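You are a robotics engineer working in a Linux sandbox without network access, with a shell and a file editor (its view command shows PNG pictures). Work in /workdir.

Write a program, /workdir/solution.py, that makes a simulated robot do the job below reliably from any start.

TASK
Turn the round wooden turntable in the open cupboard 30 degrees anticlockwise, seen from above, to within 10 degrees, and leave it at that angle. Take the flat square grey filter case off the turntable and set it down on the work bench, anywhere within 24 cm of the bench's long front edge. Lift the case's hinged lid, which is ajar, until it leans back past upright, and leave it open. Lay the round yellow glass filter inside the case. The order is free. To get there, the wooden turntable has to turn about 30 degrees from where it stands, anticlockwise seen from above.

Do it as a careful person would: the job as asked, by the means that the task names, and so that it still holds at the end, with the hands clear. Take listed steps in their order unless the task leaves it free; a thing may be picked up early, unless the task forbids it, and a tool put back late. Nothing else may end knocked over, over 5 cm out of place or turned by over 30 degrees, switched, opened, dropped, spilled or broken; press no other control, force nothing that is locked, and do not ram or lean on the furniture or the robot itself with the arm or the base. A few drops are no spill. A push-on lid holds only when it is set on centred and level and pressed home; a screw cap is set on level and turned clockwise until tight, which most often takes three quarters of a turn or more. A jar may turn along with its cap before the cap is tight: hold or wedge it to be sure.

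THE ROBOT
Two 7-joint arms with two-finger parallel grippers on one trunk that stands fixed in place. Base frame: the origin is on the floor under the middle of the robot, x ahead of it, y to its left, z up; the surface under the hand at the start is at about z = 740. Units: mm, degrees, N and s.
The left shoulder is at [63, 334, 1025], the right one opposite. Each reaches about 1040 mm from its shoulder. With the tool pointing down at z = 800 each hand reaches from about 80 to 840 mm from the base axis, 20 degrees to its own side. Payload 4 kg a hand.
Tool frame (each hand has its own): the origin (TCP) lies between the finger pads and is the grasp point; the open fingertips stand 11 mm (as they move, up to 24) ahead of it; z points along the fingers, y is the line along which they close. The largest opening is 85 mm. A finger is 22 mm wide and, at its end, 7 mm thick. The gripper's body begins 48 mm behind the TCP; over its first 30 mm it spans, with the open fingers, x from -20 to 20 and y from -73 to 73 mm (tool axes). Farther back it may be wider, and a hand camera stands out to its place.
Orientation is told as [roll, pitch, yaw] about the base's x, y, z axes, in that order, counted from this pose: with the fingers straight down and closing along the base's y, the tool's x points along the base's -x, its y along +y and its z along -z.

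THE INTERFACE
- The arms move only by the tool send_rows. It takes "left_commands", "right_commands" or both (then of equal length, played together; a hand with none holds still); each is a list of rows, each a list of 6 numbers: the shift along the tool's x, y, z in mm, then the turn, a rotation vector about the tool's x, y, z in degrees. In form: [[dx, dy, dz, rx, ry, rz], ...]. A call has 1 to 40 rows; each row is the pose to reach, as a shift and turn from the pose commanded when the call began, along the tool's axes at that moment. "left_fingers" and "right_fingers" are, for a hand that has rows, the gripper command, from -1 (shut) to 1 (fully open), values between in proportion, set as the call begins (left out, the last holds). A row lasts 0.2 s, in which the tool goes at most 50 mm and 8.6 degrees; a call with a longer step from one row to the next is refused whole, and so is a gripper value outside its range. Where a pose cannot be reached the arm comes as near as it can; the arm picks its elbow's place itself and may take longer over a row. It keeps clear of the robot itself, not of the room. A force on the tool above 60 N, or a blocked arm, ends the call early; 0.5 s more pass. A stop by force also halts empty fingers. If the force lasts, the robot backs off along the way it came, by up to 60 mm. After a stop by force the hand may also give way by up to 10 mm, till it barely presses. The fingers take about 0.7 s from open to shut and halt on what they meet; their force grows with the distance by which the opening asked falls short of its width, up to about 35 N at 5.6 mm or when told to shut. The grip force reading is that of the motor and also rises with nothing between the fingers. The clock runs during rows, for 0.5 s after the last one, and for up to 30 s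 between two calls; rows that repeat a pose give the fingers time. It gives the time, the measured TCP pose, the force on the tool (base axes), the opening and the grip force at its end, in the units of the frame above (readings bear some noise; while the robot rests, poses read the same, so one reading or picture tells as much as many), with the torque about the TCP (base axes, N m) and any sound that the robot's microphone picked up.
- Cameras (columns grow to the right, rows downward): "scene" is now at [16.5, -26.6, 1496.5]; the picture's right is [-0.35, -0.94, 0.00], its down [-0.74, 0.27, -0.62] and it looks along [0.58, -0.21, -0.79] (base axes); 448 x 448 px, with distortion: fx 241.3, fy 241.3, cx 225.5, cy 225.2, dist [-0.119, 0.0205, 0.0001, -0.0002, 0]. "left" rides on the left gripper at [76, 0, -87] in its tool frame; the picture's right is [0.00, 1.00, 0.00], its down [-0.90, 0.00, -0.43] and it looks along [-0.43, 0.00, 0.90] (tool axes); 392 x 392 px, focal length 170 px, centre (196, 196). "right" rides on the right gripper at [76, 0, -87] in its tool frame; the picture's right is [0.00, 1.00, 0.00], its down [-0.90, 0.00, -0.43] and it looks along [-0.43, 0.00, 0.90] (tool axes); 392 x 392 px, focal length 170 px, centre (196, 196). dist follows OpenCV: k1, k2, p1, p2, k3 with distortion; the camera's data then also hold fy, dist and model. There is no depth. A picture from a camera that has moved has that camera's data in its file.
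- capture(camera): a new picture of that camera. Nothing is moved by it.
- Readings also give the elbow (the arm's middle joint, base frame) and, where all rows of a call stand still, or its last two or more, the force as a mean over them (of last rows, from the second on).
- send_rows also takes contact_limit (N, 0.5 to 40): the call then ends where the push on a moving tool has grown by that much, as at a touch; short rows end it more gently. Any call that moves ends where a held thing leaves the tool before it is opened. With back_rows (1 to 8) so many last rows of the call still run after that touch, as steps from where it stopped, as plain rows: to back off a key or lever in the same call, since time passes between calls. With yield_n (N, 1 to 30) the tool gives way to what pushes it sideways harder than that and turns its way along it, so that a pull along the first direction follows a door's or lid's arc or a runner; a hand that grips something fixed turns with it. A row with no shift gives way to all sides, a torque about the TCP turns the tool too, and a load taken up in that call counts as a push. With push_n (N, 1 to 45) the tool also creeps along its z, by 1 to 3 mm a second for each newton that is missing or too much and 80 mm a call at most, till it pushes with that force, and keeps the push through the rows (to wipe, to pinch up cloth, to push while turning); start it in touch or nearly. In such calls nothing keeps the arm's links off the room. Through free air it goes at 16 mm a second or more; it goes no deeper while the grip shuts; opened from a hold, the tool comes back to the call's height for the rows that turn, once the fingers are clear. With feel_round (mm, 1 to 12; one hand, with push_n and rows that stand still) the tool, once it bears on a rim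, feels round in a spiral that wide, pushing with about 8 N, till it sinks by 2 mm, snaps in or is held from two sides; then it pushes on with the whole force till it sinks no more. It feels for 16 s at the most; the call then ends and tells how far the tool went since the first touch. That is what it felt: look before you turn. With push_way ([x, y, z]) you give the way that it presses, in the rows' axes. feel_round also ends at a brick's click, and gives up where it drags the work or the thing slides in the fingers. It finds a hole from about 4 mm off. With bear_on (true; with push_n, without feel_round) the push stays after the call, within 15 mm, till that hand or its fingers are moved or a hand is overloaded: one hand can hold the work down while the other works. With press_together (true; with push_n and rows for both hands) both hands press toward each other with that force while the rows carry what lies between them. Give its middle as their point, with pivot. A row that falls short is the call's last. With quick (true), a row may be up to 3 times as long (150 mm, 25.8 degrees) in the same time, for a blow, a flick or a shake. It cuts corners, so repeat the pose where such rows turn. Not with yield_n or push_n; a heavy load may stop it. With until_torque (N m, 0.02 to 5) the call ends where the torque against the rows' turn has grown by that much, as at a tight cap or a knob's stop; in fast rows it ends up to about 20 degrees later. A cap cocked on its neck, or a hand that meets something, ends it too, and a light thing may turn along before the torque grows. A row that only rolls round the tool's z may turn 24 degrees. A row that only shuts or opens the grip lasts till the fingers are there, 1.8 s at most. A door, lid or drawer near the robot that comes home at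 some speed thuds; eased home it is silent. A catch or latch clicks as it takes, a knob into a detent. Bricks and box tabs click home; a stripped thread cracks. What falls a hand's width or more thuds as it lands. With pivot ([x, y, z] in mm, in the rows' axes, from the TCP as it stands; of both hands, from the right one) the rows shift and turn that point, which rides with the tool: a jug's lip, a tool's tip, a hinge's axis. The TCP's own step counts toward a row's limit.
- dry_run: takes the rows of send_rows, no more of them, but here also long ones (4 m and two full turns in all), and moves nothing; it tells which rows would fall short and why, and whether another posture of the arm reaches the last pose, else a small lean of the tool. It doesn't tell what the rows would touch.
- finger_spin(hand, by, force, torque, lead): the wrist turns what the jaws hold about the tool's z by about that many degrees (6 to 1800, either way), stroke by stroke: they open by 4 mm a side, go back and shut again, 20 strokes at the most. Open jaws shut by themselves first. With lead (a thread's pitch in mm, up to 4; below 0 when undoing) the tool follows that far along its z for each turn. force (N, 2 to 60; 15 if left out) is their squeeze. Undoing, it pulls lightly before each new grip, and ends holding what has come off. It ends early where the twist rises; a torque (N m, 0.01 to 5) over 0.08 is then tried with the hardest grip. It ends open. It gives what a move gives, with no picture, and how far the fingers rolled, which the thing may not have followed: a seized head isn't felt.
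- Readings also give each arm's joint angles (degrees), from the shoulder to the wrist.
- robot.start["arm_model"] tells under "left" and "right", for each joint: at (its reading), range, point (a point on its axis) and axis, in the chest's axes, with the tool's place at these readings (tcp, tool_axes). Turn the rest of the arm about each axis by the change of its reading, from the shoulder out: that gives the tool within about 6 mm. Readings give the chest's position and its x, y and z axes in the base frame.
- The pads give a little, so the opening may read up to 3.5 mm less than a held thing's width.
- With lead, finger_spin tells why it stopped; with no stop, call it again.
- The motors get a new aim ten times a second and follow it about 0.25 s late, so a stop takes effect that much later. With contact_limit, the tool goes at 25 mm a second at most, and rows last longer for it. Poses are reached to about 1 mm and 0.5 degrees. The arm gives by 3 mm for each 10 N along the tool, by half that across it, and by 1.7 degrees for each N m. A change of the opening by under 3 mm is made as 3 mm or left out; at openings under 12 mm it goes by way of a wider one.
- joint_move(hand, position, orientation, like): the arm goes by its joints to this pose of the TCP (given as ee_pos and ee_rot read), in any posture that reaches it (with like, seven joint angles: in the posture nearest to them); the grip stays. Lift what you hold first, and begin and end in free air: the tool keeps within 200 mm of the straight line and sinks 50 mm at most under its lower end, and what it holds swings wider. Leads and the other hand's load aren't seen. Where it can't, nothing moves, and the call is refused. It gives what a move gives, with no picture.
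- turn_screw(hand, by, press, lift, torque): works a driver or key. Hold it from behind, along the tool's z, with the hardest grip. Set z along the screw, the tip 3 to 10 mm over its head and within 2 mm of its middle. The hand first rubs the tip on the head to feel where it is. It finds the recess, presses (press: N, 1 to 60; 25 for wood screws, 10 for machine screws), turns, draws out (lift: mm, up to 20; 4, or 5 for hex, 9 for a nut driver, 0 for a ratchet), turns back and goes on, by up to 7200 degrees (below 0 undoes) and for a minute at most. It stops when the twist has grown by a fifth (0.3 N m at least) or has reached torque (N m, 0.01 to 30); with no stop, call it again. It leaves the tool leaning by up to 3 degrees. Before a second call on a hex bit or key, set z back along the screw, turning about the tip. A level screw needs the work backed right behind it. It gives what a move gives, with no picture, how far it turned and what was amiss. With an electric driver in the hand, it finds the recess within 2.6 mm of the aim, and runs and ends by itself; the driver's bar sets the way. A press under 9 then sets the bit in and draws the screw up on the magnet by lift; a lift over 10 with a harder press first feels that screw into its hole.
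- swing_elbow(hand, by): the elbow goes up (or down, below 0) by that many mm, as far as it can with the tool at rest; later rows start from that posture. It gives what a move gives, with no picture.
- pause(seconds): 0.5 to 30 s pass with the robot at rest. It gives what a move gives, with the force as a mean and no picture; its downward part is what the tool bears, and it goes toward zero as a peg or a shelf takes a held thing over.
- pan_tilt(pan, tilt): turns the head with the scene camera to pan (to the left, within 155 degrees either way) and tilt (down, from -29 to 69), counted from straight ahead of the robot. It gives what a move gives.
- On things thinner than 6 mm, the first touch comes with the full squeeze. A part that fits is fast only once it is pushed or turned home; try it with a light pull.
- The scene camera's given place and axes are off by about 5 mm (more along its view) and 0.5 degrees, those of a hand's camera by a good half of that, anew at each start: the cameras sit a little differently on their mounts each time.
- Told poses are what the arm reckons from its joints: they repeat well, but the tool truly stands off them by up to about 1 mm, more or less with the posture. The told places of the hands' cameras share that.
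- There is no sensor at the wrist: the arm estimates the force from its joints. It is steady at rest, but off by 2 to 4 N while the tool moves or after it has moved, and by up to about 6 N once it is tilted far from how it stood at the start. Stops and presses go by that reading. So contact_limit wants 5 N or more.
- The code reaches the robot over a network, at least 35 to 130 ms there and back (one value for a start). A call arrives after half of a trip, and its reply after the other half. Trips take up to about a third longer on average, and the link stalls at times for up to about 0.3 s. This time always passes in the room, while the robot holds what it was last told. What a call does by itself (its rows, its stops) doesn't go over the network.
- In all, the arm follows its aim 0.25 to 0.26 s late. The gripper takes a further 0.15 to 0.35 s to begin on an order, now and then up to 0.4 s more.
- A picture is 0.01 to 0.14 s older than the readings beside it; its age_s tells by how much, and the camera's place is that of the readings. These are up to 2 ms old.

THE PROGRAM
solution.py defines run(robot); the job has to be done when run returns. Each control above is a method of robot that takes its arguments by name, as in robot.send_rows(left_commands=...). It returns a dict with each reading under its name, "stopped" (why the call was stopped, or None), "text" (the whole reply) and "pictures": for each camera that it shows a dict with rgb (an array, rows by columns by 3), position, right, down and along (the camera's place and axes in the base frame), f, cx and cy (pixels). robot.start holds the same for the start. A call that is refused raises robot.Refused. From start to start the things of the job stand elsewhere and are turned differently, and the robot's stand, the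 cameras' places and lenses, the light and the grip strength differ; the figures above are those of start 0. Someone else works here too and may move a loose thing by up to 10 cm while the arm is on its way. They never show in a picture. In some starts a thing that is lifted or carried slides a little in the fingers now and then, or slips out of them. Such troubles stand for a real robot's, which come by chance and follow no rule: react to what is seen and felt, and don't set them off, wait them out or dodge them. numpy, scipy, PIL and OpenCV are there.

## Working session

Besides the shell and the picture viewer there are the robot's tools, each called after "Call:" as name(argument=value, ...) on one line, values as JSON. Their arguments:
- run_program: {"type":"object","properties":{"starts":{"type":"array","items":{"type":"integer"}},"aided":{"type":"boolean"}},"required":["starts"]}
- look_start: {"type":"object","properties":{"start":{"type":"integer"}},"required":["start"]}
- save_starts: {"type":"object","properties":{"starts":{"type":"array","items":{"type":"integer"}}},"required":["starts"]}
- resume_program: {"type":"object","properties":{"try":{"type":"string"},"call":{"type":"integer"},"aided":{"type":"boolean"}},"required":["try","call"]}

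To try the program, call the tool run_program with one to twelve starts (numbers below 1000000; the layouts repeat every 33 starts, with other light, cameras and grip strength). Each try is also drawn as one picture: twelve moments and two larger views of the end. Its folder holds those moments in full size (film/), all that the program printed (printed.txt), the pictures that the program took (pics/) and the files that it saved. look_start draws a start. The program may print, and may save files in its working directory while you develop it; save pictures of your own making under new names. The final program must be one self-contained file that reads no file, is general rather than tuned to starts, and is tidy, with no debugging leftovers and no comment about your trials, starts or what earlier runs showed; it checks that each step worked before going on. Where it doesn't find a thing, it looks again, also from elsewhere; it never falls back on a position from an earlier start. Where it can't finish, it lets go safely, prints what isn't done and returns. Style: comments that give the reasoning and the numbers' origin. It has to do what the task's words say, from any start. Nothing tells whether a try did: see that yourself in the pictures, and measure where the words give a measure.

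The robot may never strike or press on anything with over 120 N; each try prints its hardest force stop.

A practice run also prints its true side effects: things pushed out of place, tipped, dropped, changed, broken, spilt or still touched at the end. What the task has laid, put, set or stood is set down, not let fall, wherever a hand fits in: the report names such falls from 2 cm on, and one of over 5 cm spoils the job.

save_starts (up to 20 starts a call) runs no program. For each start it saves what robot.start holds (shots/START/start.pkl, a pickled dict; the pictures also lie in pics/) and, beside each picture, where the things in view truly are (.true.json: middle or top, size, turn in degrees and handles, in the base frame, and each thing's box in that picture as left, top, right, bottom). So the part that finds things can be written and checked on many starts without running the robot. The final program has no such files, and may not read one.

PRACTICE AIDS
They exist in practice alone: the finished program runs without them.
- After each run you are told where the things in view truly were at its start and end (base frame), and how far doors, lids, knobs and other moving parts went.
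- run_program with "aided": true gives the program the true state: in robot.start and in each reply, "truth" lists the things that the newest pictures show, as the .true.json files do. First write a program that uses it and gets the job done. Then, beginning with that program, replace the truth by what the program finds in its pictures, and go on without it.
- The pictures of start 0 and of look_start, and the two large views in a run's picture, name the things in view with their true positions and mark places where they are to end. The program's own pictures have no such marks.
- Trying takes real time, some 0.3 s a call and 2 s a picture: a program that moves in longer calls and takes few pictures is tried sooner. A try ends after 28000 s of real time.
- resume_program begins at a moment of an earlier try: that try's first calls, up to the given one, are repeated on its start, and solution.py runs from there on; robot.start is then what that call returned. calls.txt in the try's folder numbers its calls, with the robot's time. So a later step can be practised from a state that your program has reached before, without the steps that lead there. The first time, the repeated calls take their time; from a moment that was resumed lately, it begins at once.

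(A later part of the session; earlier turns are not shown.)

View /workdir/v/m382.png

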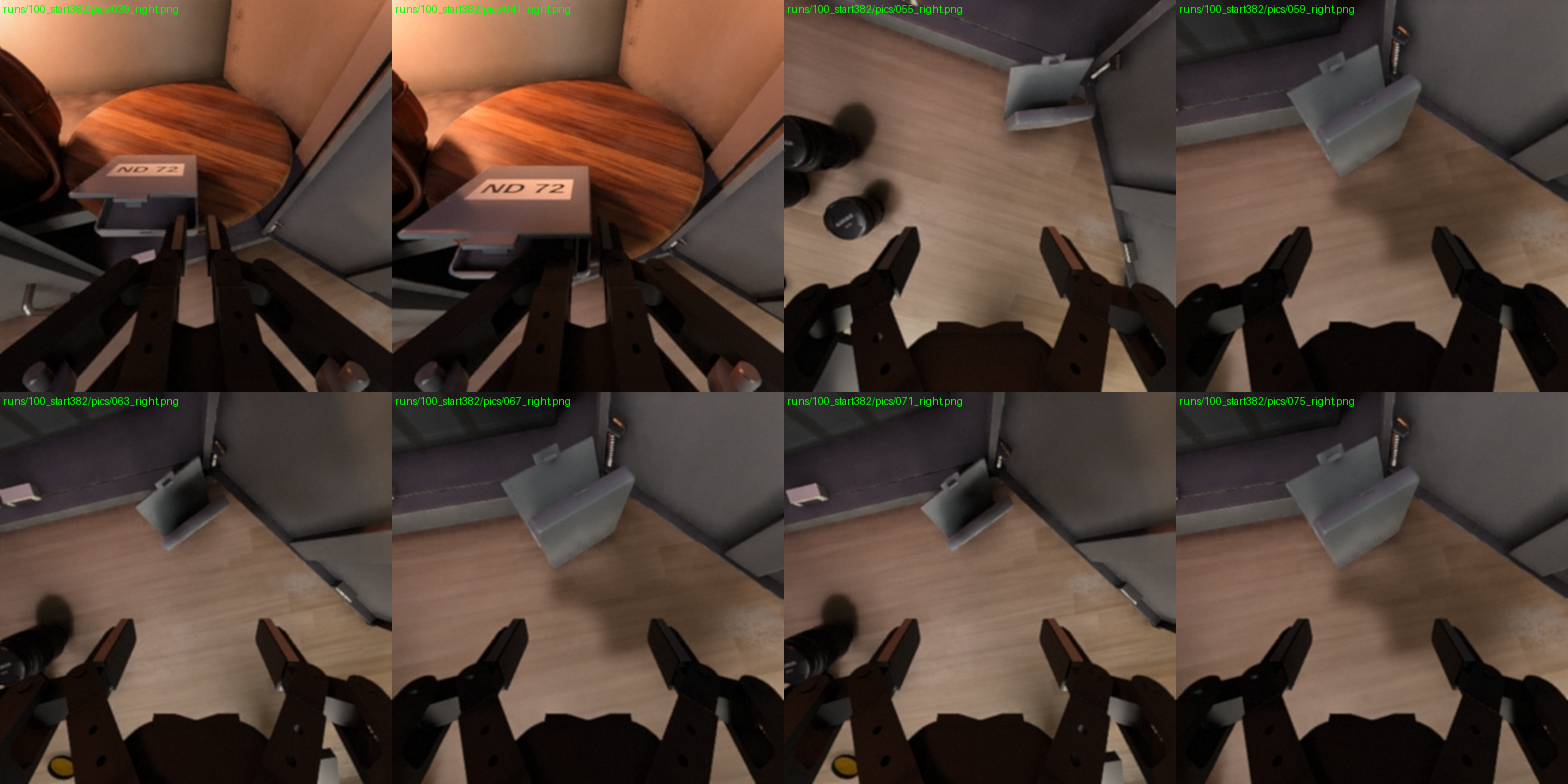

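```bash
cd /workdir && cat dev/src/50_arm.py dev/src/40_room.py
```

```text
# ---------------------------------------------------------------------------------------
# The arm
# ---------------------------------------------------------------------------------------

class Kinematics:
    """An arm's joints from robot.start["arm_model"]; works on many postures at once."""

    def __init__(self, start, side):
        model = start["arm_model"][side]
        chest = Pose(np.array(start["chest position"]), np.array(start["chest axes"]).T)
        self.zero = np.array(model["at"])
        self.low, self.high = np.array(model["range"]).T
        self.points = chest.place(model["point"])
        self.axes = unit(model["axis"]) @ chest.R.T
        self.tool = chest @ Pose(np.array(model["tcp"]), np.array(model["tool_axes"]).T)

    def forward(self, q):
        """TCP places, tool axes, joint places and joint axes for postures q."""
        R, shift = np.tile(np.eye(3), (len(q), 1, 1)), np.zeros((len(q), 3))
        joints, axes = [], []
        for point, axis, angle in zip(self.points, self.axes, (q - self.zero).T):
            joints.append(R @ point + shift)
            axes.append(R @ axis)
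            R = R @ spin(angle[:, None] * axis)
            shift = joints[-1] - R @ point
        return R @ self.tool.p + shift, R @ self.tool.R, np.stack(joints, 1), np.stack(axes, 1)

    def toward(self, q, pose, rounds):
        """Move postures to a pose with the least joint motion, as the arm does in rows.

        Also gives what is left of the miss (mm; 1 mrad counts as 1 mm) and the Jacobian's
        least singular value, which is small where the joints would have to whip round.
        """
        for _ in range(rounds):
            p, R, joints, axes = self.forward(q)
            miss = np.c_[(pose.p - p) / 1000, np.radians(spin_vector(pose.R @ R.transpose(0, 2, 1)))]
            Jt = np.concatenate([np.cross(axes, (p[:, None] - joints) / 1000), axes], axis=2)
            JJt = Jt.transpose(0, 2, 1) @ Jt
            step = np.degrees(Jt @ np.linalg.solve(JJt + 1e-5 * np.eye(6), miss[..., None]))[..., 0]
            step /= np.maximum(1, np.abs(step).max(axis=1, keepdims=True) / 25)
            q = np.clip(q + step, self.low, self.high)
        return q, 1000 * norm(miss), np.sqrt(np.abs(np.linalg.eigvalsh(JJt)[:, 0]))


def finger_balls(gap):
    """Balls (x, y, z, radius in the tool's frame) that cover the two fingers."""
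    return np.array([[0, side * (gap / 2 + out), tip_lead(gap) - back, radius]
                     for side in (-1, 1) for out, back, radius in ((3, 11, 13), (10, 42, 17))])


# The rest of the hand: knuckles, palm, motor box, camera, the wrist's sensor bar, its joint, its tube.
HAND_BALLS = np.array([[0, 46, -62, 25], [0, -46, -62, 25], [0, 0, -85, 38], [-38, 0, -101, 24],
                       [79, 0, -100, 24], [55, 22, -152, 27], [55, -22, -152, 27], [0, 0, -310, 62]]
                      + [[0, 0, z, 47] for z in (-140, -185, -230, -275)], float)
# Balls along upper arm and forearm; the large one takes in the corners of the elbow's housing.
LINK_RADII = np.array([52, 52, 72, 52, 52, 52, 52], float)
NO_LOAD = np.zeros((0, 4))
# A posture high over the bench with the wrist nearly straight, so that the forearm twists freely.
RAISED = np.array([0, 8, 0, 130, 0, 15, 0], float)


@dataclass
class Plan:
    """A way for the tool, the posture and opening to begin it with, and the room to spare."""
    way: list
    posture: np.ndarray
    gap: float
    spare: float


class Arm:
    """One arm: readings, plans that keep clear of the room, and moves."""

    def __init__(self, robot, side, room):
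        self.robot, self.side, self.room = robot, side, room
        self.kinematics = Kinematics(robot.start, side)
        self.reading = robot.start
        self.random = np.random.default_rng(0)

    @property
    def pose(self):
        turn = Rotation.from_euler("xyz", self.reading[self.side + "_ee_rot"], degrees=True)
        return Pose(np.array(self.reading[self.side + "_ee_pos"], float), turn.as_matrix() @ TOOL_DOWN)

    @property
    def posture(self):
        return np.array(self.reading[self.side + "_joint angles"], float)

    @property
    def gap(self):
        return self.reading[self.side + "_finger_gap"]

    def solids(self):
        """This arm as an obstacle for the other one."""
        p, _, joints, _ = self.kinematics.forward(self.posture[None])
        chain = [*joints[0, [0, 1, 3, 5]], p[0]]
        return [rod(a, b, 90) for a, b in zip(chain, chain[1:])]

    # ----- planning

    def hand_clearance(self, p, R, gap, touching, load):
        """Least distance of hand and load from the room; fingers and load may be at `touching`."""
        def distance(balls, names):
            centres = balls[:, :3] @ R.transpose(0, 2, 1) + p[:, None]
            return (self.room.distance(centres, names) - balls[:, 3]).min(axis=1)

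        return np.minimum(distance(HAND_BALLS, self.room),
                          distance(np.r_[finger_balls(gap), load], set(self.room) - set(touching)))

    def clearance(self, q, gap, touching=(), load=NO_LOAD):
        """The same for the whole arm in some postures."""
        p, R, joints, _ = self.kinematics.forward(q)
        shoulder, elbow, wrist = joints[:, 1], joints[:, 3], joints[:, 5]
        links = np.stack([shoulder + s * (elbow - shoulder) for s in (0.6, 0.8, 1.0)]
                         + [elbow + s * (wrist - elbow) for s in (0.2, 0.4, 0.6, 0.8)], axis=1)
        return np.minimum((self.room.distance(links) - LINK_RADII).min(axis=1),
                          self.hand_clearance(p, R, gap, touching, load))

    def forecast(self, q, way, gap, touching, load, taken_at=0):
        """Those of some postures from which rows can follow a way, with their room and comfort."""
        kin, first = self.kinematics, q
        spare, comfort = np.full(len(q), 1e3), np.zeros(len(q))
        poses = [way[0]] + subdivided(way, 25, 8)
        loads = itertools.chain((NO_LOAD for _ in subdivided(way[:taken_at + 1], 25, 8)), itertools.repeat(load))
        for pose, held in zip(poses, loads):
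            if not len(q):
                break
            q, miss, agility = kin.toward(q, pose, 3)
            # The real joints stray a few degrees from this forecast, hence the 6 degrees.
            to_stop = np.minimum(q - kin.low, kin.high - q).min(axis=1) - 6
            freedom = np.minimum(2 * to_stop, 600 * (agility - 0.04))
            spare = np.min([spare, self.clearance(q, gap, touching, held), freedom], axis=0)
            # With the wrist straight, small turns of the tool swing the whole arm.
            comfort += np.minimum(np.minimum(freedom, 1.5 * np.abs(q[:, 5])), 60) / len(poses)
            keep = (miss < 3) & (spare > 0)
            q, first, spare, comfort = q[keep], first[keep], spare[keep], comfort[keep]
        return first, spare, comfort

    def can_follow(self, way, touching, load):
        """Whether rows can follow a way from the present posture."""
        return len(self.forecast(self.posture[None], [self.pose, *way], self.gap, touching, load)[0]) > 0

    def try_way(self, way, gap, touching, load, taken_at):
        """The plan with the best posture for a way; None if there is none."""
        kin, places, axes = self.kinematics, np.array([pose.p for pose in way]), np.array([pose.R for pose in way])
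        if self.hand_clearance(places, axes, gap, touching, load)[taken_at:].min() <= 0:
            return None
        q = np.r_[self.posture + self.random.normal(0, 25, (60, 7)) * np.linspace(0, 1, 60)[:, None],
                  self.random.uniform(0.8 * kin.low, 0.8 * kin.high, (180, 7))]
        q = kin.toward(q, way[0], 25)[0]
        # The shoulder bent the other way gives the same shapes of the arm, after a long swing.
        q, spare, comfort = self.forecast(q[q[:, 1] > 0], way, gap, touching, load, taken_at)
        if not len(q):
            return None
        # Room counts most; then a high elbow and a short trip from the present posture.
        elbow = kin.forward(q)[2][:, 3, 2]
        best = np.argmax(np.minimum(spare, 30) + 0.3 * comfort + 0.03 * elbow - 0.06 * norm(q - self.posture))
        return Plan(way, q[best], gap, float(spare[best]))

    def plan(self, ways, gap, touching=(), load=NO_LOAD, enough=15.0, taken_at=0):
        """The first of some ways that has enough room, else the roomiest; None if none will do.

        The hand is empty up to the pose numbered `taken_at`, and bears the load from there on.
        """
        best = None
        for way in ways:
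            plan = self.try_way(way, gap, touching, load, taken_at)
            if plan and (best is None or plan.spare > best.spare):
                best = plan
                if best.spare >= enough:
                    break
        return best

    def route(self, here, goal, straight):
        """Postures that lead from one posture to another through free air, by a detour if need be."""
        kin, ends = self.kinematics, np.array([here, goal])
        (end_places, end_axes, _, _), end_room = kin.forward(ends), self.clearance(ends, self.gap)
        share = np.linspace(0, 1, 16)[:, None]
        for spread in straight * [0, 6] + [12, 20, 20, 30, 30, 30, 45, 45, 45, 45, 70, 70]:
            count = 120 if spread else 1
            vias = here + np.sort(self.random.random((count, 2, 1)), axis=1) * (goal - here)
            vias += self.random.normal(0, spread, (count, 1, 7)) + self.random.normal(0, spread / 2, vias.shape)
            stops = np.concatenate([np.tile(here, (count, 1, 1)), np.clip(vias, kin.low + 6, kin.high - 6),
                                    np.tile(goal, (count, 1, 1))], axis=1)
            q = (stops[:, :-1, None] + share * np.diff(stops, axis=1)[:, :, None]).reshape(-1, 7)
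            p, R, _, _ = kin.forward(q)
            # 30 mm of room is wanted, less only near an end that has less itself.
            wanted = np.minimum((end_room - 4 + 0.15 * norm(p[:, None] - end_places)).min(axis=1), 30)
            # joint_move may refuse a leg that tips the fingers upward.
            downward = R[:, 2, 2] < max(end_axes[0, 2, 2], 0) + 0.08
            free = (downward & (self.clearance(q, self.gap) >= wanted)).reshape(count, -1).all(axis=1)
            if free.any():
                # The shortest for the tool, which also should tip as little as it can.
                track = np.c_[p, 300 * R[:, 2]].reshape(count, -1, 6)
                length = np.where(free, norm(np.diff(track, axis=1)).sum(axis=1), np.inf)
                return list(stops[length.argmin(), 1:]) if spread else [goal]
        if here is RAISED or goal is RAISED:
            raise NoRoom
        return self.route(here, RAISED, straight) + self.route(RAISED, goal, straight)

    # ----- moving

    def travel(self, plan):
        """Go through free air to the beginning of a plan, with the plan's opening."""
        if plan is None:
            raise NoRoom
        if abs(self.gap - plan.gap) > 1.5:
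            self.grip(plan.gap)
        for straight in (True, False, False, False):    # after a leg that failed, go another way
            stops, postures = self.route(self.posture, plan.posture, straight), []
            for a, b in zip([self.posture] + stops, stops):
                # Legs of 50 degrees keep the real way close to the one that was checked.
                postures += list(np.linspace(a, b, int(np.abs(b - a).max() / 50) + 2)[1:])
            places, axes, _, _ = self.kinematics.forward(np.array(postures))
            if all(map(self.joint_move, [*map(Pose, places[:-1], axes), plan.way[0]], postures)):
                return
        raise NoRoom

    def joint_move(self, pose, like):
        """One leg by the joints; False if it is refused or ends in quite another posture."""
        turn = pose.R @ TOOL_DOWN
        yaw = azimuth_of(turn[:, 0])
        rest = spin(-yaw * UP) @ turn   # taken apart by hand, so that a level tool is no special case
        angles = [*np.degrees([np.arctan2(-rest[1, 2], rest[1, 1]), np.arctan2(-rest[2, 0], rest[0, 0])]), yaw]
        try:
            self.reading = self.robot.joint_move(hand=self.side, position=pose.p.tolist(),
                                                 orientation=[float(a) for a in angles], like=like.tolist())
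        except self.robot.Refused:
            return False
        if self.reading["stopped"]:
            raise Trouble(self.reading["stopped"])
        return np.abs(self.posture - like).max() < 25

    def feel(self, way, step=25.0, turn_step=6.0, gap=None, **options):
        """Follow a way in rows; gives the reason if the arm stopped on it, else None."""
        poses = subdivided([self.pose, *way], step, turn_step)
        if gap is not None:
            options[self.side + "_fingers"] = float(min(2 * gap / FULL_GAP - 1, 1))
        for first in range(0, len(poses), 40):
            steps = [self.pose.inverse() @ pose for pose in poses[first:first + 40]]
            options[self.side + "_commands"] = [np.r_[s.p, spin_vector(s.R)].tolist() for s in steps]
            self.reading = self.robot.send_rows(**options)
            if self.reading["stopped"]:
                return self.reading["stopped"]
        return None

    def follow(self, way, **options):
        """Follow a way to its end, or raise Trouble."""
        stopped = self.feel(way, **options)
        if stopped or norm(self.pose.p - way[-1].p) > 8:
            raise Trouble(stopped or "the arm fell short of its aim")

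    def grip(self, gap):
        self.feel([self.pose], gap=gap)

    def holds(self, width):
        """Whether the shut fingers have a thing of this width between them; the pads give 3.5 mm."""
        return max(width - 4, 1) < self.gap < width + 4

    def expect_grip(self, width, what):
        if not self.holds(width):
            raise Trouble(f"the opening reads {self.gap} mm, which is not {what}")

    def lower(self, pose):
        """Let a load down to a pose by feel; gives how far above it the load came to rest."""
        for _ in range(3):      # the first touch may be that of a drooping edge
            self.feel([pose.shifted(-5 * UP)], step=4, contact_limit=5)
            if self.pose.p[2] - pose.p[2] < 3 or self.gap < 1:
                break
        return self.pose.p[2] - pose.p[2]

    def withdraw(self, gap, distance, ceiling=np.inf):
        """Let go and back out along the fingers, which is how they came in."""
        self.grip(gap)
        self.feel([self.pose.backed(distance * k / 5, ceiling) for k in range(1, 6)])


# ---------------------------------------------------------------------------------------
# The room, as distances to what the arm must not touch
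# ---------------------------------------------------------------------------------------

def box(pose, low, high):
    """A solid as a function: the distance of points from a box, negative inside."""
    middle, half = (np.add(high, low)) / 2, np.subtract(high, low) / 2

    def distance(points):
        over = np.abs(pose.local(points) - middle) - half
        return norm(np.maximum(over, 0)) + np.minimum(over.max(axis=-1), 0)
    return distance


def drum(top, radius, height):
    def distance(points):
        out = norm(points[..., :2] - top[:2]) - radius
        over = np.abs(points[..., 2] - top[2] + height / 2) - height / 2
        return np.hypot(np.maximum(out, 0), np.maximum(over, 0)) + np.minimum(np.maximum(out, over), 0)
    return distance


def rod(a, b, radius):
    def distance(points):
        along = np.clip((points - a) @ (b - a) / ((b - a) @ (b - a)), 0, 1)
        return norm(points - a - along[..., None] * (b - a)) - radius
    return distance


def cupboard_solids(frame):
    """The cupboard round the middle of the turntable's top, x pointing into it.

    Its sizes were read off pictures and rounded outward.
    """
    door = frame @ upright([-125, -155, 0], 218)
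    return [box(frame, (-140, 175, -243), (300, 700, 250)),     # the shut left half
            box(frame, (-140, -210, -243), (300, -145, 250)),   # right side
            box(frame, (-150, -220, 205), (300, 700, 250)),     # top
            box(frame, (-80, -220, 250), (300, 700, 500)),      # what stands on it
            box(frame, (-95, -210, -243), (300, 700, -33)),     # shelf and what is under it
            box(frame, (-140, -210, -243), (300, 700, -190)),   # sill
            box(frame, (-185, 225, -170), (-140, 255, -20)),    # handle of the shut door
            box(door, (0, -15, -243), (370, 60, 225)),          # the open door
            box(door, (250, -25, -243), (380, 60, 235)),        # 10 mm more where the wrist swings past it
            box(door, (270, -35, 165), (345, 0, 210))]          # its latch's tongue


def case_solids(case):
    return [box(case.pose, (-TRAY_HALF, -TRAY_HALF, 0), (TRAY_HALF, TRAY_HALF, TRAY_HIGH)),
            box(case.lid_pose, (0, -TRAY_HALF, -2), (LID_LONG + 8, TRAY_HALF, 2))]


def clutter_solid(views, low, high, filter_place):
    """What else stands on the bench: all space between two corners that no view sees through."""
    cell = 8.0
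    cells = np.stack(np.meshgrid(*map(np.arange, low, high, [cell] * 3), indexing="ij"), axis=-1)
    free = np.any([bare_bench(view, cells.reshape(len(cells), -1, 3)) for view in views], axis=0)
    free = free.reshape(cells.shape[:3]) | (norm((cells - filter_place)[..., :2]) < FILTER_RADIUS + 12)
    # Nothing floats, though a lens overhangs its foot by up to two cells.
    free |= ndimage.minimum_filter(np.logical_or.accumulate(free, axis=2), size=(5, 5, 1))
    field = ndimage.distance_transform_edt(free, sampling=cell)

    def distance(points):
        within = np.clip(points, low, high)
        index = np.moveaxis((within - low) / cell, -1, 0)
        return np.hypot(ndimage.map_coordinates(field, index, order=1, mode="nearest"),
                        norm(points - within)) - cell / 2
    return distance


class Room(dict):
    """Lists of solids by name."""

    def distance(self, points, names=None):
        nearest = np.full(points.shape[:-1], 1e3)
        for name in self if names is None else names:
            for solid in self.get(name, ()):
                nearest = np.minimum(nearest, solid(points))
        return nearest

    @contextmanager
    def without(self, name):
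        """For plans in which that thing will be elsewhere or in the hand."""
        solids = self.pop(name)
        try:
            yield
        finally:
            self[name] = solids
```

```bash
cd /workdir && sed -n 1,175p dev/src/30_things.py && cat dev/t_map.py && cat dev/sub.py && ls dev/*.py | tr '\n' ' ' | head -c 2500
```

```text
# ---------------------------------------------------------------------------------------
# Finding things
# ---------------------------------------------------------------------------------------

def camera_mount(view, tool):
    """The hand camera's pose in the tool's frame, from where it sees the open pads.

    The told place is some millimetres out, which is more than the fingers have to spare
    beside the tray's wall. Also gives how well the pads' outline fitted.
    """
    tip, root, half = tip_lead(FULL_GAP), tip_lead(FULL_GAP) - 35.4, 10.4   # as the pads show
    outline = []
    for side in (-1, 1):
        face, rubber, back = side * (FULL_GAP / 2 + np.array([0, 1.9, 7.3]))
        outline += [strokes([(half, rubber, tip), (half, rubber, root)], 2.5),
                    strokes([(half, back, tip), (half, back, root)], 2.5),
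                    strokes([(half, face, tip), (-half, face, tip), (-half, face, root)], 2.5),
                    strokes([(half, face, tip), (half, back, tip)], 1.2),
                    strokes([(half, rubber, root), (half, back, root)], 1.0)]
    outline = np.concatenate(outline)
    seen = view.pose.inverse() @ tool
    points, directions = seen.place(outline[:, 0]), outline[:, 1] @ tool.R.T

    def score(x, blur=0.0):     # x: shift along the camera's axes, roll about its view
        moved = points @ spin(x[:, 3:] * UP).transpose(0, 2, 1) + x[:, None, :3]
        return view.edge_strength(view.pose.place(moved), directions, blur).mean(axis=1)

    rough, _ = maximise(lambda x: score(x, 1.5), np.zeros(4), [4, 4, 4, 0.1], rounds=8, crowd=1000)
    x, fit = maximise(score, rough, [0.6, 0.6, 0.6, 0.3])
    return (Pose(x[:3], spin(x[3] * UP)) @ seen).inverse(), fit


def hidden(points, eye, low, high):
    """Which points a box hides from the eye; all in the box's frame."""
    toward = eye - points + 1e-9
    a, b = (np.add(low, 0.2) - points) / toward, (np.subtract(high, 0.2) - points) / toward
    return np.maximum(np.minimum(a, b).max(axis=-1), 0) < np.maximum(a, b).min(axis=-1)


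def case_outline(case, view, spacing):
    """The case's edges that a view shows.

    Gives points with directions (in the tray's or the lid's frame), which of them belong to
    the lid, and their shares of the outline's length in the picture. The sizes are those
    that show in pictures: the rim is too thin for two edges and counts as one.
    """
    outer, rim, front, top, under = 46.8, 45.2, 94.3, 1.75, -1.25
    tray = np.r_[oblong(-rim, rim, rim, TRAY_HIGH, spacing), oblong(-outer, outer, outer, 0, spacing)]
    label = oblong(30.0, 61.3, 34.4, top, spacing)
    tab = strokes([(front, -11.5, top), (102, -11.5, top), (102, 11.5, top), (front, 11.5, top)], spacing)
    outline = np.r_[tray, oblong(-0.5, front, outer, top, spacing),
                    oblong(-0.5, front, outer, under, spacing), label, tab]
    on_lid = np.arange(len(outline)) >= len(tray)
    blocks = [(case.lid_pose, (-0.5, -outer, under), (front, outer, top)),
              (case.pose, (-outer, -outer, 0), (outer, outer, WALL))]
    blocks += [(case.pose @ upright([0, 0, 0], side), (rim, -outer, 0), (outer, outer, TRAY_HIGH))
               for side in (0, 90, 180, 270)]
    (points,), (directions,) = place_outline(outline, on_lid, case, np.zeros((1, 4)))
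    shown = ~np.any([hidden(frame.local(points), frame.local(view.pose.p), *corners)
                     for frame, *corners in blocks], axis=0)
    outline, on_lid, points, directions = outline[shown], on_lid[shown], points[shown], directions[shown]
    # Edges that fall on each other in the picture, as those of a lid seen edge-on, count once.
    pixels = view.project(points) @ [1, 1j]
    pieces = spacing * (view.project(points + directions) @ [1, 1j] - pixels) + 1e-6
    apart = (pixels[:, None] - pixels) / pieces         # along and across each piece, in its lengths
    overlap = np.maximum(1 - np.abs(apart.real), 0) * np.exp(-(apart.imag * np.abs(pieces) / 1.7) ** 2)
    pictured = view.covers(points)                      # up to 40 % may lie outside the picture
    length = pictured * np.abs(pieces) / overlap.sum(axis=1)
    return outline, on_lid, length / (length.sum() + 1e-6) * min(pictured.mean() / 0.6, 1)


def place_outline(outline, on_lid, case, changes):
    """An outline in the base frame for many changes of the case: in x, y, facing and lid angle."""
    tray = spin(changes[:, 2:3] * UP) @ case.pose.R
    lid = tray @ spin(-(case.lid + changes[:, 3:]) * Y)
    flat = outline.reshape(-1, 3)
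    both = np.where(np.repeat(on_lid, 2)[:, None], flat @ lid.transpose(0, 2, 1), flat @ tray.transpose(0, 2, 1))
    origin = (case.pose.p + changes[:, :2] @ [X, Y])[:, None] + on_lid[:, None] * (tray @ HINGE)[:, None]
    return both[:, ::2] + origin, both[:, 1::2]


def fit_case(view, case, reach=3.0):
    """The case's pose near a guess (some `reach` mm and degrees off), and how well it fits."""
    spread = reach * np.array([1, 1, 1, not case.upturned]) + 1e-6
    for blur, spacing, share in ((1.2, 7.0, 1.0), (0.0, 3.5, 0.3)):
        outline, on_lid, weight = case_outline(case, view, spacing)

        def strength(changes):
            return view.edge_strength(*place_outline(outline, on_lid, case, changes), blur)

        x, _ = maximise(lambda x: strength(x) @ weight, np.zeros(4), share * spread, rounds=12, crowd=200)
        case = Case(case.pose.turned(x[2] * UP, case.pose.p).shifted(x[:2] @ [X, Y]), case.lid + x[3])
    # On edge and seen from above, the case is little more than parallel lines. They count only if
    # they end with it: one length further along, a true case fits by less than 0.2.
    along = np.r_[2 * TRAY_HALF * np.cross(case.pose.R[:, 2], UP), 0]
    shown = np.minimum(strength(np.outer([0, 1, -1], along)), 1)    # strong edges must not make up for missing ones
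    fit, *further = shown @ weight
    return case, fit - case.on_edge * max(max(further) - 0.2, 0)


def search_case(view, places, rests, expected=None):
    """The best fit of the case as expected, or resting at one of the places and facing any way."""
    middle = places.mean(axis=0)
    shifts = (places - middle)[:, None]
    wood = max(np.percentile(view.sample(view.warmth, places[None]), 70), 0.1)
    grey = np.clip(3 - 3.5 * view.warmth / wood, 0, 1)
    border = oblong(-38, 38, 38, 0, 25)[:, 0]       # clear of the edges, and of a filter in the tray

    def greyness(case, shifts):
        parts = case.pose.place(border + WALL * UP), case.lid_pose.place(border + TRAY_HALF * X)
        return np.array([view.sample(grey, points + shifts).mean(axis=1) for points in parts])

    def best_place(facing, rest):
        case = rest.put(middle, facing)
        outline, on_lid, weight = case_outline(case, view, 20.0)
        points, directions = place_outline(outline, on_lid, case, np.zeros((1, 4)))
        score = (np.minimum(view.edge_strength(points + shifts, directions, 1.2), 1.0) @ weight
                 + 0.4 * greyness(case, shifts).mean(axis=0))
        return rest.put(places[score.argmax()], facing), score.max()

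    guesses, found = [expected] if expected else [], []
    for rest in rests:
        ranked = sorted((best_place(facing, rest) for facing in range(0, 360, 8)), key=itemgetter(1))
        guesses += [case for case, _ in ranked[-max(8 // len(rests), 3):]]
    for case, fit in (fit_case(view, guess, 4.0) for guess in guesses):
        possible = norm((places - case.pose.p)[:, :2]).min() < 12 and -5 < case.lid < 130
        # Edges round bare wood are no case, however well they fit. A true tray is over 0.9 grey;
        # of a true lid, three quarters may lie outside the picture.
        grey_tray, grey_lid = greyness(case, np.zeros((1, 1, 3)))[:, 0]
        found.append((case, possible * fit * min(1, 0.2 + grey_tray, 0.8 + grey_lid)))
    # An open tray by itself passes for a shut case, so a fit that also explains a raised lid goes first.
    return max(found, key=lambda pair: pair[1] + 0.001 * min(pair[0].lid, 60))


def fit_turntable(view, guess, reach):
    """The middle of the turntable's top near a guess, and how well its outline fits."""
    around, rounding = np.arange(0, 360, 3.0), 2.0
    core = guess + (TABLE_RADIUS - rounding) * heading(around) - TABLE_THICK / 2 * UP
    directions = heading(around + 90)
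    # The outline is where lines of sight graze the rounded rim: on top behind, below in front.
    outward = unit(np.cross(core - view.pose.p, directions))
    rim = core + rounding * outward + (TABLE_THICK / 2 - rounding) * np.sign(outward) * UP

    def score(x, blur=0.0):
        points = rim + np.c_[x, 0 * x[:, 0]][:, None]
        within, without = (view.sample(view.warmth, points + out * heading(around)) for out in (-8, 8))
        return (view.edge_strength(points, directions, blur) + 3 * np.minimum(within - without, 0.25)).mean(axis=1)

    rough, _ = maximise(lambda x: score(x, 1.0), [0, 0], [reach, reach], rounds=6, crowd=1000)
    x, fit = maximise(score, rough, [1.5, 1.5], rounds=8)
    return guess + [*x, 0], fit


def find_turntable(view):
    """The turntable anywhere at its height: a disc of its size, warmer in colour than all else."""
    places = grid(np.arange(400, 1300, 10), np.arange(-800, 800, 10), BENCH_Z + TABLE_OVER_BENCH)
    wood = np.clip(view.sample(view.warmth, places) - 0.35, 0, 0.15)     # midway from bench to turntable
    disc = cv2.getStructuringElement(cv2.MORPH_ELLIPSE, (33, 33)).astype(np.float32)    # in cells of 10 mm
    return fit_turntable(view, places.reshape(-1, 3)[cv2.filter2D(wood, -1, disc).argmax()], 35)


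def grain_direction(view, top, case=None):
    """The azimuth of the turntable's grain, which tells how far it has turned, and how clearly it shows."""
    steps = np.arange(-150.0, 150.0, 1.5)
    places = top + grid(steps, steps, 0)
    wood = np.log(view.sample(view.rgb[..., :2].sum(axis=2), places) + 20)
    bare = norm(places - top) < 140
    if case:    # tray and lid, each with a margin of about a centimetre
        for frame, half, high in ((case.pose, 55, 20), (case.lid_pose @ upright(TRAY_HALF * X, 0), 60, 5)):
            bare &= ~hidden(frame.local(places), frame.local(view.pose.p), (-half, -half, -5), (half, half, high))
    streaks = np.clip(wood - blurred(wood, 5), -0.1, 0.1)[bare]
    # Summed along the right direction the streaks add up; along any other they cancel.
    azimuths = np.arange(0, 180, 0.5)
    across = (places - top)[bare] @ heading(azimuths + 90).T
    power = [(np.bincount(((row + 150) / 2).astype(int), streaks) ** 2).sum() for row in across.T]
"""Which landing places (relative to the turntable) the planners can recover from."""
import os; os.environ['OMP_NUM_THREADS']=os.environ['OPENBLAS_NUM_THREADS']='1'
exec(open('/workdir/dev/common.py').read())
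from multiprocessing import Pool
def job(n,shots):
    j=offline_job(n); j.top=j.top
    vs=[View(j.robot.start['pictures'][s]) for s in ('left','right')]+[View(pic_file(shots+'/004_right'))]
    j.room['clutter']=[clutter_solid(vs,np.array([j.edge+15,-650,744]),np.array([j.top[0]-160,450,890]),j.filter)]
    return j
JOBS=[job(367,'/workdir/runs/093_start367/pics'),job(360,'/workdir/runs/093_start360/pics'),job(365,'/workdir/runs/093_start365/pics'),job(366,'/workdir/runs/093_start366/pics')]
rg=np.random.default_rng(2); C=[]
while len(C)<240:
    k=len(C)%4; top=JOBS[k].top*[1,1,0]
    true=Room(a=[drum(top+[x,y,840.],r,100) for x,y,r in ((-428,258,38),(-430,120,36),(-338,190,37))]+cupboard_solids(upright(JOBS[k].top,0)))
    c=(UPTURNED if rg.random()<.3 else level_case(rg.choice([2.8,10,15,18,25,25,35,60]))).put(top+[rg.uniform(-400,-185),rg.uniform(-260,240),740],rg.uniform(-180,180))
    if true.distance(c.pose.place(oblong(-47,53,47,7,8)[:,0])).min()>1 and true.distance(c.pose.p[None])>40: C.append((k,c))
def one(i):
    k,c=C[i]; j=JOBS[k]; j.note_case(c); t=time.time(); j.arm.travel=lambda p:None; j.arm.feel=j.arm.withdraw=lambda *a,**k:None; s=''; ok=False
    for _ in range(4):
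        with j.room.without('case'):
            if j.plan_dragging(j.case)[1]: s+='drag'; ok=True; break
        if j.sweep_case(): s+='sweep '; continue
        with j.room.without('case'):
            if j.case.lid>LID_LEAST and j.plan_fetching(j.case)[1]: s+='fetch'; ok=True
        break
    r=(i,k,*(c.pose.p-j.top)[:2].round(),round(c.facing),'U' if c.upturned else float(c.lid),s,ok,round(time.time()-t))
    print(r,flush=True); return r
if __name__=='__main__':
    with Pool(2) as p: L=p.map(one,[int(a) for a in sys.argv[2:]] or range(len(C)),1)
    pickle.dump(L,open(sys.argv[1],'wb')); print('failed',sum(not r[7] for r in L),'of',len(L))
def sub(path,pairs):
    path='/workdir/dev/src/'+path; s=open(path).read()
    for a,b in pairs:
        if isinstance(a,tuple): a=s[s.index(a[0]):s.index(a[1],s.index(a[0]))]
        assert s.count(a)==1,(path,a)
        s=s.replace(a,b)
    open(path,'w').write(s)
dev/cam.py dev/common.py dev/e1.py dev/e2.py dev/e3.py dev/e4.py dev/e5.py dev/ed.py dev/final_candidate_1.py dev/final_candidate_2.py dev/final_candidate_3.py dev/final_candidate_4.py dev/final_candidate_5.py dev/final_candidate_6.py dev/final_candidate_7.py dev/final_candidate_8.py dev/k1.py dev/k10.py dev/k11.py dev/k12.py dev/k2.py dev/k3.py dev/k4.py dev/k5.py dev/k6.py dev/k7.py dev/k8.py dev/k9.py dev/kin.py dev/landings.py dev/lib0.py dev/lint.py dev/m1.py dev/m2.py dev/m3.py dev/m4.py dev/m5.py dev/m6.py dev/m7.py dev/m8.py dev/m9.py dev/mimic.py dev/mkresume.py dev/mont.py dev/n1.py dev/n2.py dev/n3.py dev/p70.py dev/p71.py dev/p72.py dev/p73.py dev/p74.py dev/p75.py dev/p76.py dev/p77.py dev/probe_head.py dev/probe_out.py dev/scan.py dev/sub.py dev/t1.py dev/t10.py dev/t11.py dev/t12.py dev/t13.py dev/t14.py dev/t2.py dev/t3.py dev/t4.py dev/t5.py dev/t6.py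 dev/t7.py dev/t8.py dev/t9.py dev/t_ba.py dev/t_ba2.py dev/t_cover.py dev/t_fmap.py dev/t_goal.py dev/t_land.py dev/t_map.py dev/t_out.py dev/t_plan.py dev/t_plan2.py dev/t_plan3.py dev/t_plan4.py dev/t_plan5.py dev/t_route.py dev/t_show.py dev/u1.py dev/u10.py dev/u11.py dev/u12.py dev/u13.py dev/u14.py dev/u15.py dev/u16.py dev/u17.py dev/u18.py dev/u19.py dev/u2.py dev/u20.py dev/u21.py dev/u22.py dev/u23.py dev/u3.py dev/u4.py dev/u5.py dev/u6.py dev/u7.py dev/u8.py dev/u9.py dev/v1.py dev/v2.py dev/v3.py dev/v4.py dev/v5.py dev/v6.py dev/v7.py 
```

```bash
cd /workdir && cat dev/common.py dev/mkresume.py dev/probe_head.py dev/src/x_dbg.py && sed -n 1,200p dev/src/10_geometry.py && nproc
```

```text
import time,pickle,glob,sys,os
for _f in sorted(glob.glob('/workdir/dev/src/[0-9]*.py')): exec(compile(open(_f).read(),_f,'exec'))
from PIL import Image,ImageDraw
np.set_printoptions(precision=2,suppress=True,linewidth=200)
def records(pat='0*',tags=None):
    for f in sorted(glob.glob(f'/workdir/runs/{pat}/data.pkl')):
        for r in pickle.load(open(f,'rb')):
            r['run']=f.split('/')[-2]
            if tags is None or r['tag'] in tags: yield r
def true_case(r):
    K=r['truth']; return Case(upright(np.array(K['grey filter case_top']['top'])-3*UP,K['grey filter case']['yaw']-90),K['grey filter case lid']['now'])
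def true_C(r): return np.array(r['truth']['wooden turntable']['centre'])+10*UP
def crop(view,pts,size=600,pad=15,marks=None,text='',gain=1.0):
    px=view.project(pts); lo=px.min(0)-pad; hi=px.max(0)+pad; c=(lo+hi)/2; h=(hi-lo).max()/2; s=size/(2*h)
    M=np.array([[s,0,size/2-s*c[0]],[0,s,size/2-s*c[1]]])
    im=Image.fromarray(np.clip(gain*cv2.warpAffine(view.rgb,M,(size,size),flags=cv2.INTER_CUBIC),0,255).astype(np.uint8)); d=ImageDraw.Draw(im)
    if marks is not None:
        for u,v in view.project(marks)*s+M[:,2]: d.ellipse([u-1,v-1,u+1,v+1],fill=(0,255,0))
    d.text((3,3),text,fill=(0,255,255)); return im
def sheet(ims,cols,out='/workdir/v/a.png'):
    w,h=max(i.width for i in ims),max(i.height for i in ims); W=Image.new('RGB',(w*cols,h*-(-len(ims)//cols)))
    for k,i in enumerate(ims): W.paste(i,(w*(k%cols),h*(k//cols)))
    W.save(out)
_M={}
def view_of(r):
    if r['cam']!='right': return View(r['pic'])
    if r['run'] not in _M:
        d='/workdir/runs/'+r['run']+'/mount.pkl'
        if not os.path.exists(d):
            c=next(records(r['run'],['calib'])); m=camera_mount(View(c['pic']),Pose(c['p'],c['R']))[0]; pickle.dump((m.p,m.R),open(d,'wb'))
        _M[r['run']]=Pose(*pickle.load(open(d,'rb')))
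    return View(r['pic'],Pose(r['p'],r['R'])@_M[r['run']])
_old_view_of=view_of
def view_of(r):
    if r['cam']=='right' and 'mount' in r: return View(r['pic'],r['mount'] and Pose(r['p'],r['R'])@Pose(*r['mount']))
    return _old_view_of(r)
class Fake:
    def __init__(s,n): s.start=pickle.load(open(f'/workdir/shots/{n}/start.pkl','rb'))
def offline_job(n):
    import json
    j=Job(Fake(n)); T={t['name']+('_top' if 'top' in t else ''):t for t in json.load(open(f'/workdir/shots/{n}/pics/000_scene.true.json'))['things']}
    r=dict(truth=T); top=true_C(r); j.note_table(top); j.edge=top[0]-720; j.case=true_case(r)
    F=np.array(T['yellow filter']['centre']); F[2]=740; j.note_filter(F)
    views=[View(j.robot.start['pictures'][s]) for s in ('left','right')]
    j.room['clutter']=[clutter_solid(views,np.array([j.edge+15,-500,744]),np.array([top[0]-160,450,890]),F)]
    return j
def explain(j,plan,touching=(),load=NO_LOAD):
    kin=j.arm.kinematics; q=plan.posture[None]
    for pose in [plan.way[0]]+subdivided(plan.way,40,15):
        q,miss,ag=kin.toward(q,pose,5); balls=np.r_[HAND_BALLS]
        d={n:j.room.distance(pose.place(balls[:,:3]),[n])-balls[:,3] for n in j.room}; n=min(d,key=lambda n:d[n].min())
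        print(pose.p.round(),q[0].round(),'ag',ag.round(3),'clear',j.arm.clearance(q,plan.gap,touching,load).round(),n,d[n].argmin(),d[n].min().round())
def pic_file(path):
    import json
    d=json.load(open(path+'.json')); d=d.get('camera',d); d['rgb']=np.array(Image.open(path+'.png').convert('RGB')); return d
"""mkresume.py RUN LAYOUT x y [extra.py]: solution.py that goes on from the end of a QUICK injection run."""
import sys,subprocess,base64,zlib; sys.path.insert(0,'dev')
from common import *
run,n=sys.argv[1],int(sys.argv[2]); R=list(records(run)); j=offline_job(n)
st=j.robot.start; st={k:v for k,v in st.items() if k!='truth'}; st['pictures']={k:st['pictures'][k] for k in ('left','right')}
for p in st['pictures'].values(): p['rgb']=cv2.imencode('.jpg',np.asarray(p['rgb'],np.uint8),[1,92])[1].tobytes()
import re; g=float(re.search(r'grain_direction (\S+)',open(f'runs/{run}/log.txt').read())[1])
blob=base64.b64encode(zlib.compress(pickle.dumps(dict(st=st,mount=[m.tolist() for m in R[-1]['mount']],top=j.top.tolist(),F=j.filter.tolist(),g=g,at=list(map(float,sys.argv[3:5]))))))
subprocess.run('dev/build.sh dbg',shell=True)
open('solution.py','a').write(f'''
import pickle,zlib,base64
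_B=pickle.loads(zlib.decompress(base64.b64decode({blob!r})))
for _p in _B['st']['pictures'].values(): _p['rgb']=cv2.imdecode(np.frombuffer(_p['rgb'],np.uint8),1)
_K=Kinematics.__init__
Kinematics.__init__=lambda s,start,side:_K(s,start if 'arm_model' in start else _B['st'],side)
def _survey(j):
    print('arm_model' in j.robot.start)
    j.mount=Pose(*map(np.array,_B['mount'])); top=np.array(_B['top']); j.note_table(top); j.edge=top[0]-720; j.note_filter(np.array(_B['F']))
    j.room['idle arm']=j.idle_arm.solids(); j.first_grain,j.turned=_B['g'],30
    j.room['clutter']=[clutter_solid([View(p) for p in _B['st']['pictures'].values()],np.array([j.edge+15,-500,744]),np.array([top[0]-160,450,890]),j.filter)]
    j.note_case(Case(upright([*_B['at'],740],165),25)); j.fallen=True
Job.survey=_survey
'''+(open(sys.argv[5]).read() if len(sys.argv)>5 else ''))

Kinematics.__init__=lambda s,a,b:None
np.set_printoptions(precision=1,suppress=True,linewidth=200)
def tell(robot,arm,tag):
    K={}
    for t in arm.reading.get('truth',[]): K[t['name']+('_top' if 'top' in t else '')]=t
    g=lambda n,*k:[K[n].get(a) for a in k] if n in K else ''
    r=arm.reading
    print(tag,arm.pose.p,'gap',arm.gap,'F',r['right_wrist_force'],'T',r['right_torque'],g('grey filter case','centre'),g('grey filter case_top','top'),g('grey filter case lid','centre','now'),[l for l in r['text'].split('\n') if l.startswith(('heard','stopped'))])

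_run = run
def run(robot):
    import contextlib,traceback,pickle,time,sys,io
    np.set_printoptions(precision=1,suppress=True,linewidth=200)
    G=globals(); data=[]; K={}; S={}; t0=time.process_time(); out=sys.stdout; notes=[]
    def tr(d):
        for t in d.get('truth',[]): K[t['name']+('_top' if 'top' in t else '')]=t
    tr(robot.start)
    def fmt(x):
        if isinstance(x,Case): return f'Case({x.pose.p} f{x.facing:.1f} l{x.lid:.1f})'
        if isinstance(x,Pose): return f'Pose({x.p})'
        if isinstance(x,Plan): return f'Plan({x.way[0].p} z{x.way[0].R[:,2]} q{x.posture.round()} sp{x.spare:.0f})'
        if isinstance(x,tuple): return ' '.join(map(fmt,x))
        if isinstance(x,(float,np.floating)): return f'{x:.2f}'
        return str(x)[:150]
    def trace(owner,name,extra=None):
        f=owner[name] if isinstance(owner,dict) else getattr(owner,name)
        def g(*a,**k):
            r=f(*a,**k); print(f'  [{time.process_time()-t0:.0f}]',name,fmt(r),extra(*a,**k) if extra else ''); return r
        owner.__setitem__(name,g) if isinstance(owner,dict) else setattr(owner,name,g)
    for n in ('camera_mount','search_case','fit_turntable','grain_direction','find_filter','find_bench_edge'): trace(G,n)
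    st=lambda a,*_,**k:f"t{a.reading['clock']} {a.pose.p} gap {a.gap} F{a.reading[a.side+'_wrist_force']} q{a.posture.round()} {a.reading.get('sound','')}"
    trace(Arm,'plan'); trace(Arm,'travel',st); trace(Arm,'feel',st); trace(Arm,'lower')
    cc=Job.confirm_case; fc=G['fit_case']
    def cc2(j,*w):
        trace(G,'fit_case')
        try: return cc(j,*w)
        finally: G['fit_case']=fc
    Job.confirm_case=cc2
    for n in ('handy_angle',): trace(Job,n)
    trace(Job,'look_at_table',lambda j,*a,**k:f'turned {j.turned:.1f}')
    init=Job.__init__
    def init2(j,r): init(j,r); S['job']=j
    Job.__init__=init2
    class R:
        def __getattr__(s,n): return getattr(robot,n)
        def joint_move(s,**k):
            a=S['job'].arm; t=a.reading['clock']
            try: d=robot.joint_move(**k)
            except robot.Refused as e:
                print('  [] JM REFUSED',np.round(k['position']),'from',a.posture.round(),'like',np.round(k['like'])); raise
            q=np.array(d['right_joint angles']); print('  [] JM',np.round(k['position']),'like',np.round(k['like']),'off',(q-k['like']).round(),'dt',round(d['clock']-t,1),'FAR' if np.abs(q-k['like']).max()>15 else '')
            return d
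        def capture(s,camera):
            d=robot.capture(camera=camera); tr(d); j=S['job']
            tag='/'.join(f.name for f in traceback.extract_stack()[-5:-1] if f.name!='g')
            data.append(dict(tag=tag,cam=camera,pic=d['pictures'][camera],truth=dict(K),p=j.arm.pose.p,R=j.arm.pose.R,gap=j.arm.gap,mount=j.mount and (j.mount.p,j.mount.R)))
            g=lambda n,*k:[K[n].get(a) for a in k] if n in K else ''
            print('PIC',len(data)-1,tag,g('wooden turntable','centre','now'),g('grey filter case','centre','yaw','tilt'),g('grey filter case lid','now'),g('yellow filter','centre','tilt'))
            return d
    with open('log.txt','w') as f, contextlib.redirect_stdout(f):
        try: _run(R())
        except Exception: traceback.print_exc(file=f)
    pickle.dump(data,open('data.pkl','wb'))
    print(''.join(l for l in open('log.txt') if not l.startswith(('  [','PIC')))[-1500:])
"""Turn the turntable, bring the filter case to the bench, open it, lay the yellow filter in.

The right arm does all the work and the left one stands aside. Where things are comes from
the pictures; the constants are the sizes of things and of the hand. Units: mm, degrees, N.
"""

import itertools
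from contextlib import contextmanager, suppress
from dataclasses import dataclass, replace
from operator import itemgetter

import cv2
import numpy as np
from scipy import ndimage
from scipy.spatial.transform import Rotation

# ---------------------------------------------------------------------------------------
# What the task asks
# ---------------------------------------------------------------------------------------

TURN_GOAL = 30.0
TURN_SLACK = 4.0        # well inside the 10 degrees allowed
STRIP_DEPTH = 240.0     # the case has to stand this near to the bench's front edge
LID_GOAL = 118.0        # leaves room for the hand over the tray; the hinge stops at 125
LID_ENOUGH = 105.0      # clearly past upright

# ---------------------------------------------------------------------------------------
# Sizes, as measured on the things and on the hand
# ---------------------------------------------------------------------------------------

BENCH_Z = 740.0                     # as given; the robot's trunk does not rise or sink
TABLE_RADIUS, TABLE_THICK = 165.0, 20.0
TABLE_OVER_BENCH = 243.0            # height of the turntable's top on the cupboard's shelf
TRAY_HALF, TRAY_HIGH, WALL = 47.0, 14.0, 3.0
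HINGE = np.array([-48.0, 0.0, 15.0])    # in the case's frame, see Case
LID_LONG = 95.0
LID_AJAR, LID_DOWN = 25.0, 2.6      # down, it rests on its catch
LID_EASED = 10.0                    # off the catch by more than the 7 degrees that a look may err
LID_LEAST = 21.0                    # from this angle on the fingers pass under the lid
TAB_WIDE = 23.0                     # the tab stands 8 mm out from the middle of the lid's free edge
FILTER_RADIUS, FILTER_THICK = 31.5, 7.0
GLASS_RADIUS = 27.0
ON_FLOOR, ON_WALL = WALL, 11.0      # the filter's height in the tray, and propped on the tray's wall
PAD_HALF = 11.0                     # half the width of a finger
FULL_GAP = 85.0

X, Y, UP = np.eye(3)
TOOL_DOWN = np.diag([-1.0, 1.0, -1.0])  # the tool's axes at roll = pitch = yaw = 0


class Trouble(Exception):
    """A step did not work; the text says what was seen or felt."""


class NoRoom(Trouble):
    """A move was not begun, since it would come too near to something."""

    def __str__(self):
        return "there is no free way for the arm"


# ---------------------------------------------------------------------------------------
# Geometry
# ---------------------------------------------------------------------------------------

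def norm(v):
    return np.linalg.norm(v, axis=-1)


def unit(v):
    v = np.asarray(v, float)
    return v / np.maximum(norm(v), 1e-9)[..., None]


def wrap(angle, period=360.0):
    return (angle + period / 2) % period - period / 2


def heading(azimuth):
    a = np.radians(azimuth)
    return np.stack([np.cos(a), np.sin(a), np.zeros_like(a)], axis=-1)


def azimuth_of(v):
    return float(np.degrees(np.arctan2(v[1], v[0])))


def spin(rotation_vector):
    return Rotation.from_rotvec(rotation_vector, degrees=True).as_matrix()


def spin_vector(matrix):
    return Rotation.from_matrix(matrix).as_rotvec(degrees=True)


@dataclass(frozen=True)
class Pose:
    """A frame: its origin p and its axes as the columns of R."""
    p: np.ndarray
    R: np.ndarray

    def __matmul__(self, other):
        return Pose(self.p + self.R @ other.p, self.R @ other.R)

    def inverse(self):
        return Pose(-self.R.T @ self.p, self.R.T)

    def place(self, points):
        return np.asarray(points, float) @ self.R.T + self.p

    def local(self, points):
        return (points - self.p) @ self.R

    def shifted(self, by):
        return Pose(self.p + by, self.R)

    def backed(self, distance, ceiling=np.inf):
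        """Moved back along its own z, though to no greater height than the ceiling."""
        return Pose(np.minimum(self.p - distance * self.R[:, 2], [np.inf, np.inf, ceiling]), self.R)

    def turned(self, rotation_vector, about):
        turn = spin(rotation_vector)
        return Pose(about + turn @ (self.p - about), turn @ self.R)


def upright(p, azimuth):
    return Pose(np.asarray(p, float), spin(azimuth * UP))


def pointing(p, azimuth, dip, roll=0.0):
    """The tool with its fingers toward an azimuth, dipping; at roll 0 the camera is on top."""
    return Pose(np.asarray(p, float),
                spin(azimuth * UP) @ spin((dip - 270.0) * Y) @ spin((roll + 180.0) * UP))


def subdivided(poses, step, turn_step):
    """The poses after the first, with straight moves between them cut into short ones."""
    fine = []
    for a, b in zip(poses, poses[1:]):
        turn = spin_vector(b.R @ a.R.T)
        count = int(np.ceil(max(norm(b.p - a.p) / step, norm(turn) / turn_step, 1)))
        fine += [Pose(a.p + s * (b.p - a.p), spin(s * turn) @ a.R)
                 for s in np.arange(1, count + 1) / count]
    return fine


def arc(pose, axis, about, angle):
    """Poses on a circle about an axis; chords of 3 degrees stay within 0.1 mm of it."""
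    count = int(np.ceil(max(abs(angle) / 3.0, 1)))
    return [pose.turned(axis * angle * k / count, about) for k in range(1, count + 1)]


def tip_lead(gap):
    """How far the fingertips stand ahead of the TCP.

    They swing on links 57 mm long; the offsets make that the given 11 mm open and 24 mm shut.
    """
    return np.sqrt(57.15 ** 2 - (gap / 2 - 4.9) ** 2) - 32.5


@dataclass(frozen=True)
class Case:
    """The filter case. Its frame: middle of the underside, x from the hinge to the tab."""
    pose: Pose
    lid: float

    @property
    def facing(self):
        return azimuth_of(self.pose.R[:, 0])

    @property
    def upturned(self):
        return self.pose.R[2, 2] < -0.5

    @property
    def on_edge(self):
        return abs(self.pose.R[2, 2]) < 0.5

    @property
    def half_depth(self):
        """How far its corners reach out from its middle along the base's x."""
        return TRAY_HALF * np.abs(self.pose.R[0, :2]).sum()

    @property
    def lid_pose(self):
        """The lid's frame: middle of the hinge, x along the lid, z out of its labelled face."""
        return self.pose @ Pose(HINGE, spin(-self.lid * Y))

    def put(self, place, azimuth):
        """Moved from the origin to a place, and turned there about the vertical."""
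        return Case(upright(place, azimuth) @ self.pose, self.lid)

    def seat(self, place):
        """How high over the bench the filter lies if its middle is at a place."""
        out = np.abs(self.pose.local(place)[:2]) - TRAY_HALF
        if out.max() < 2 - WALL - FILTER_RADIUS:        # a look is good to 2 mm
            return ON_FLOOR
        return ON_WALL if norm(np.maximum(out, 0)) < FILTER_RADIUS - WALL else 0.0


2
```

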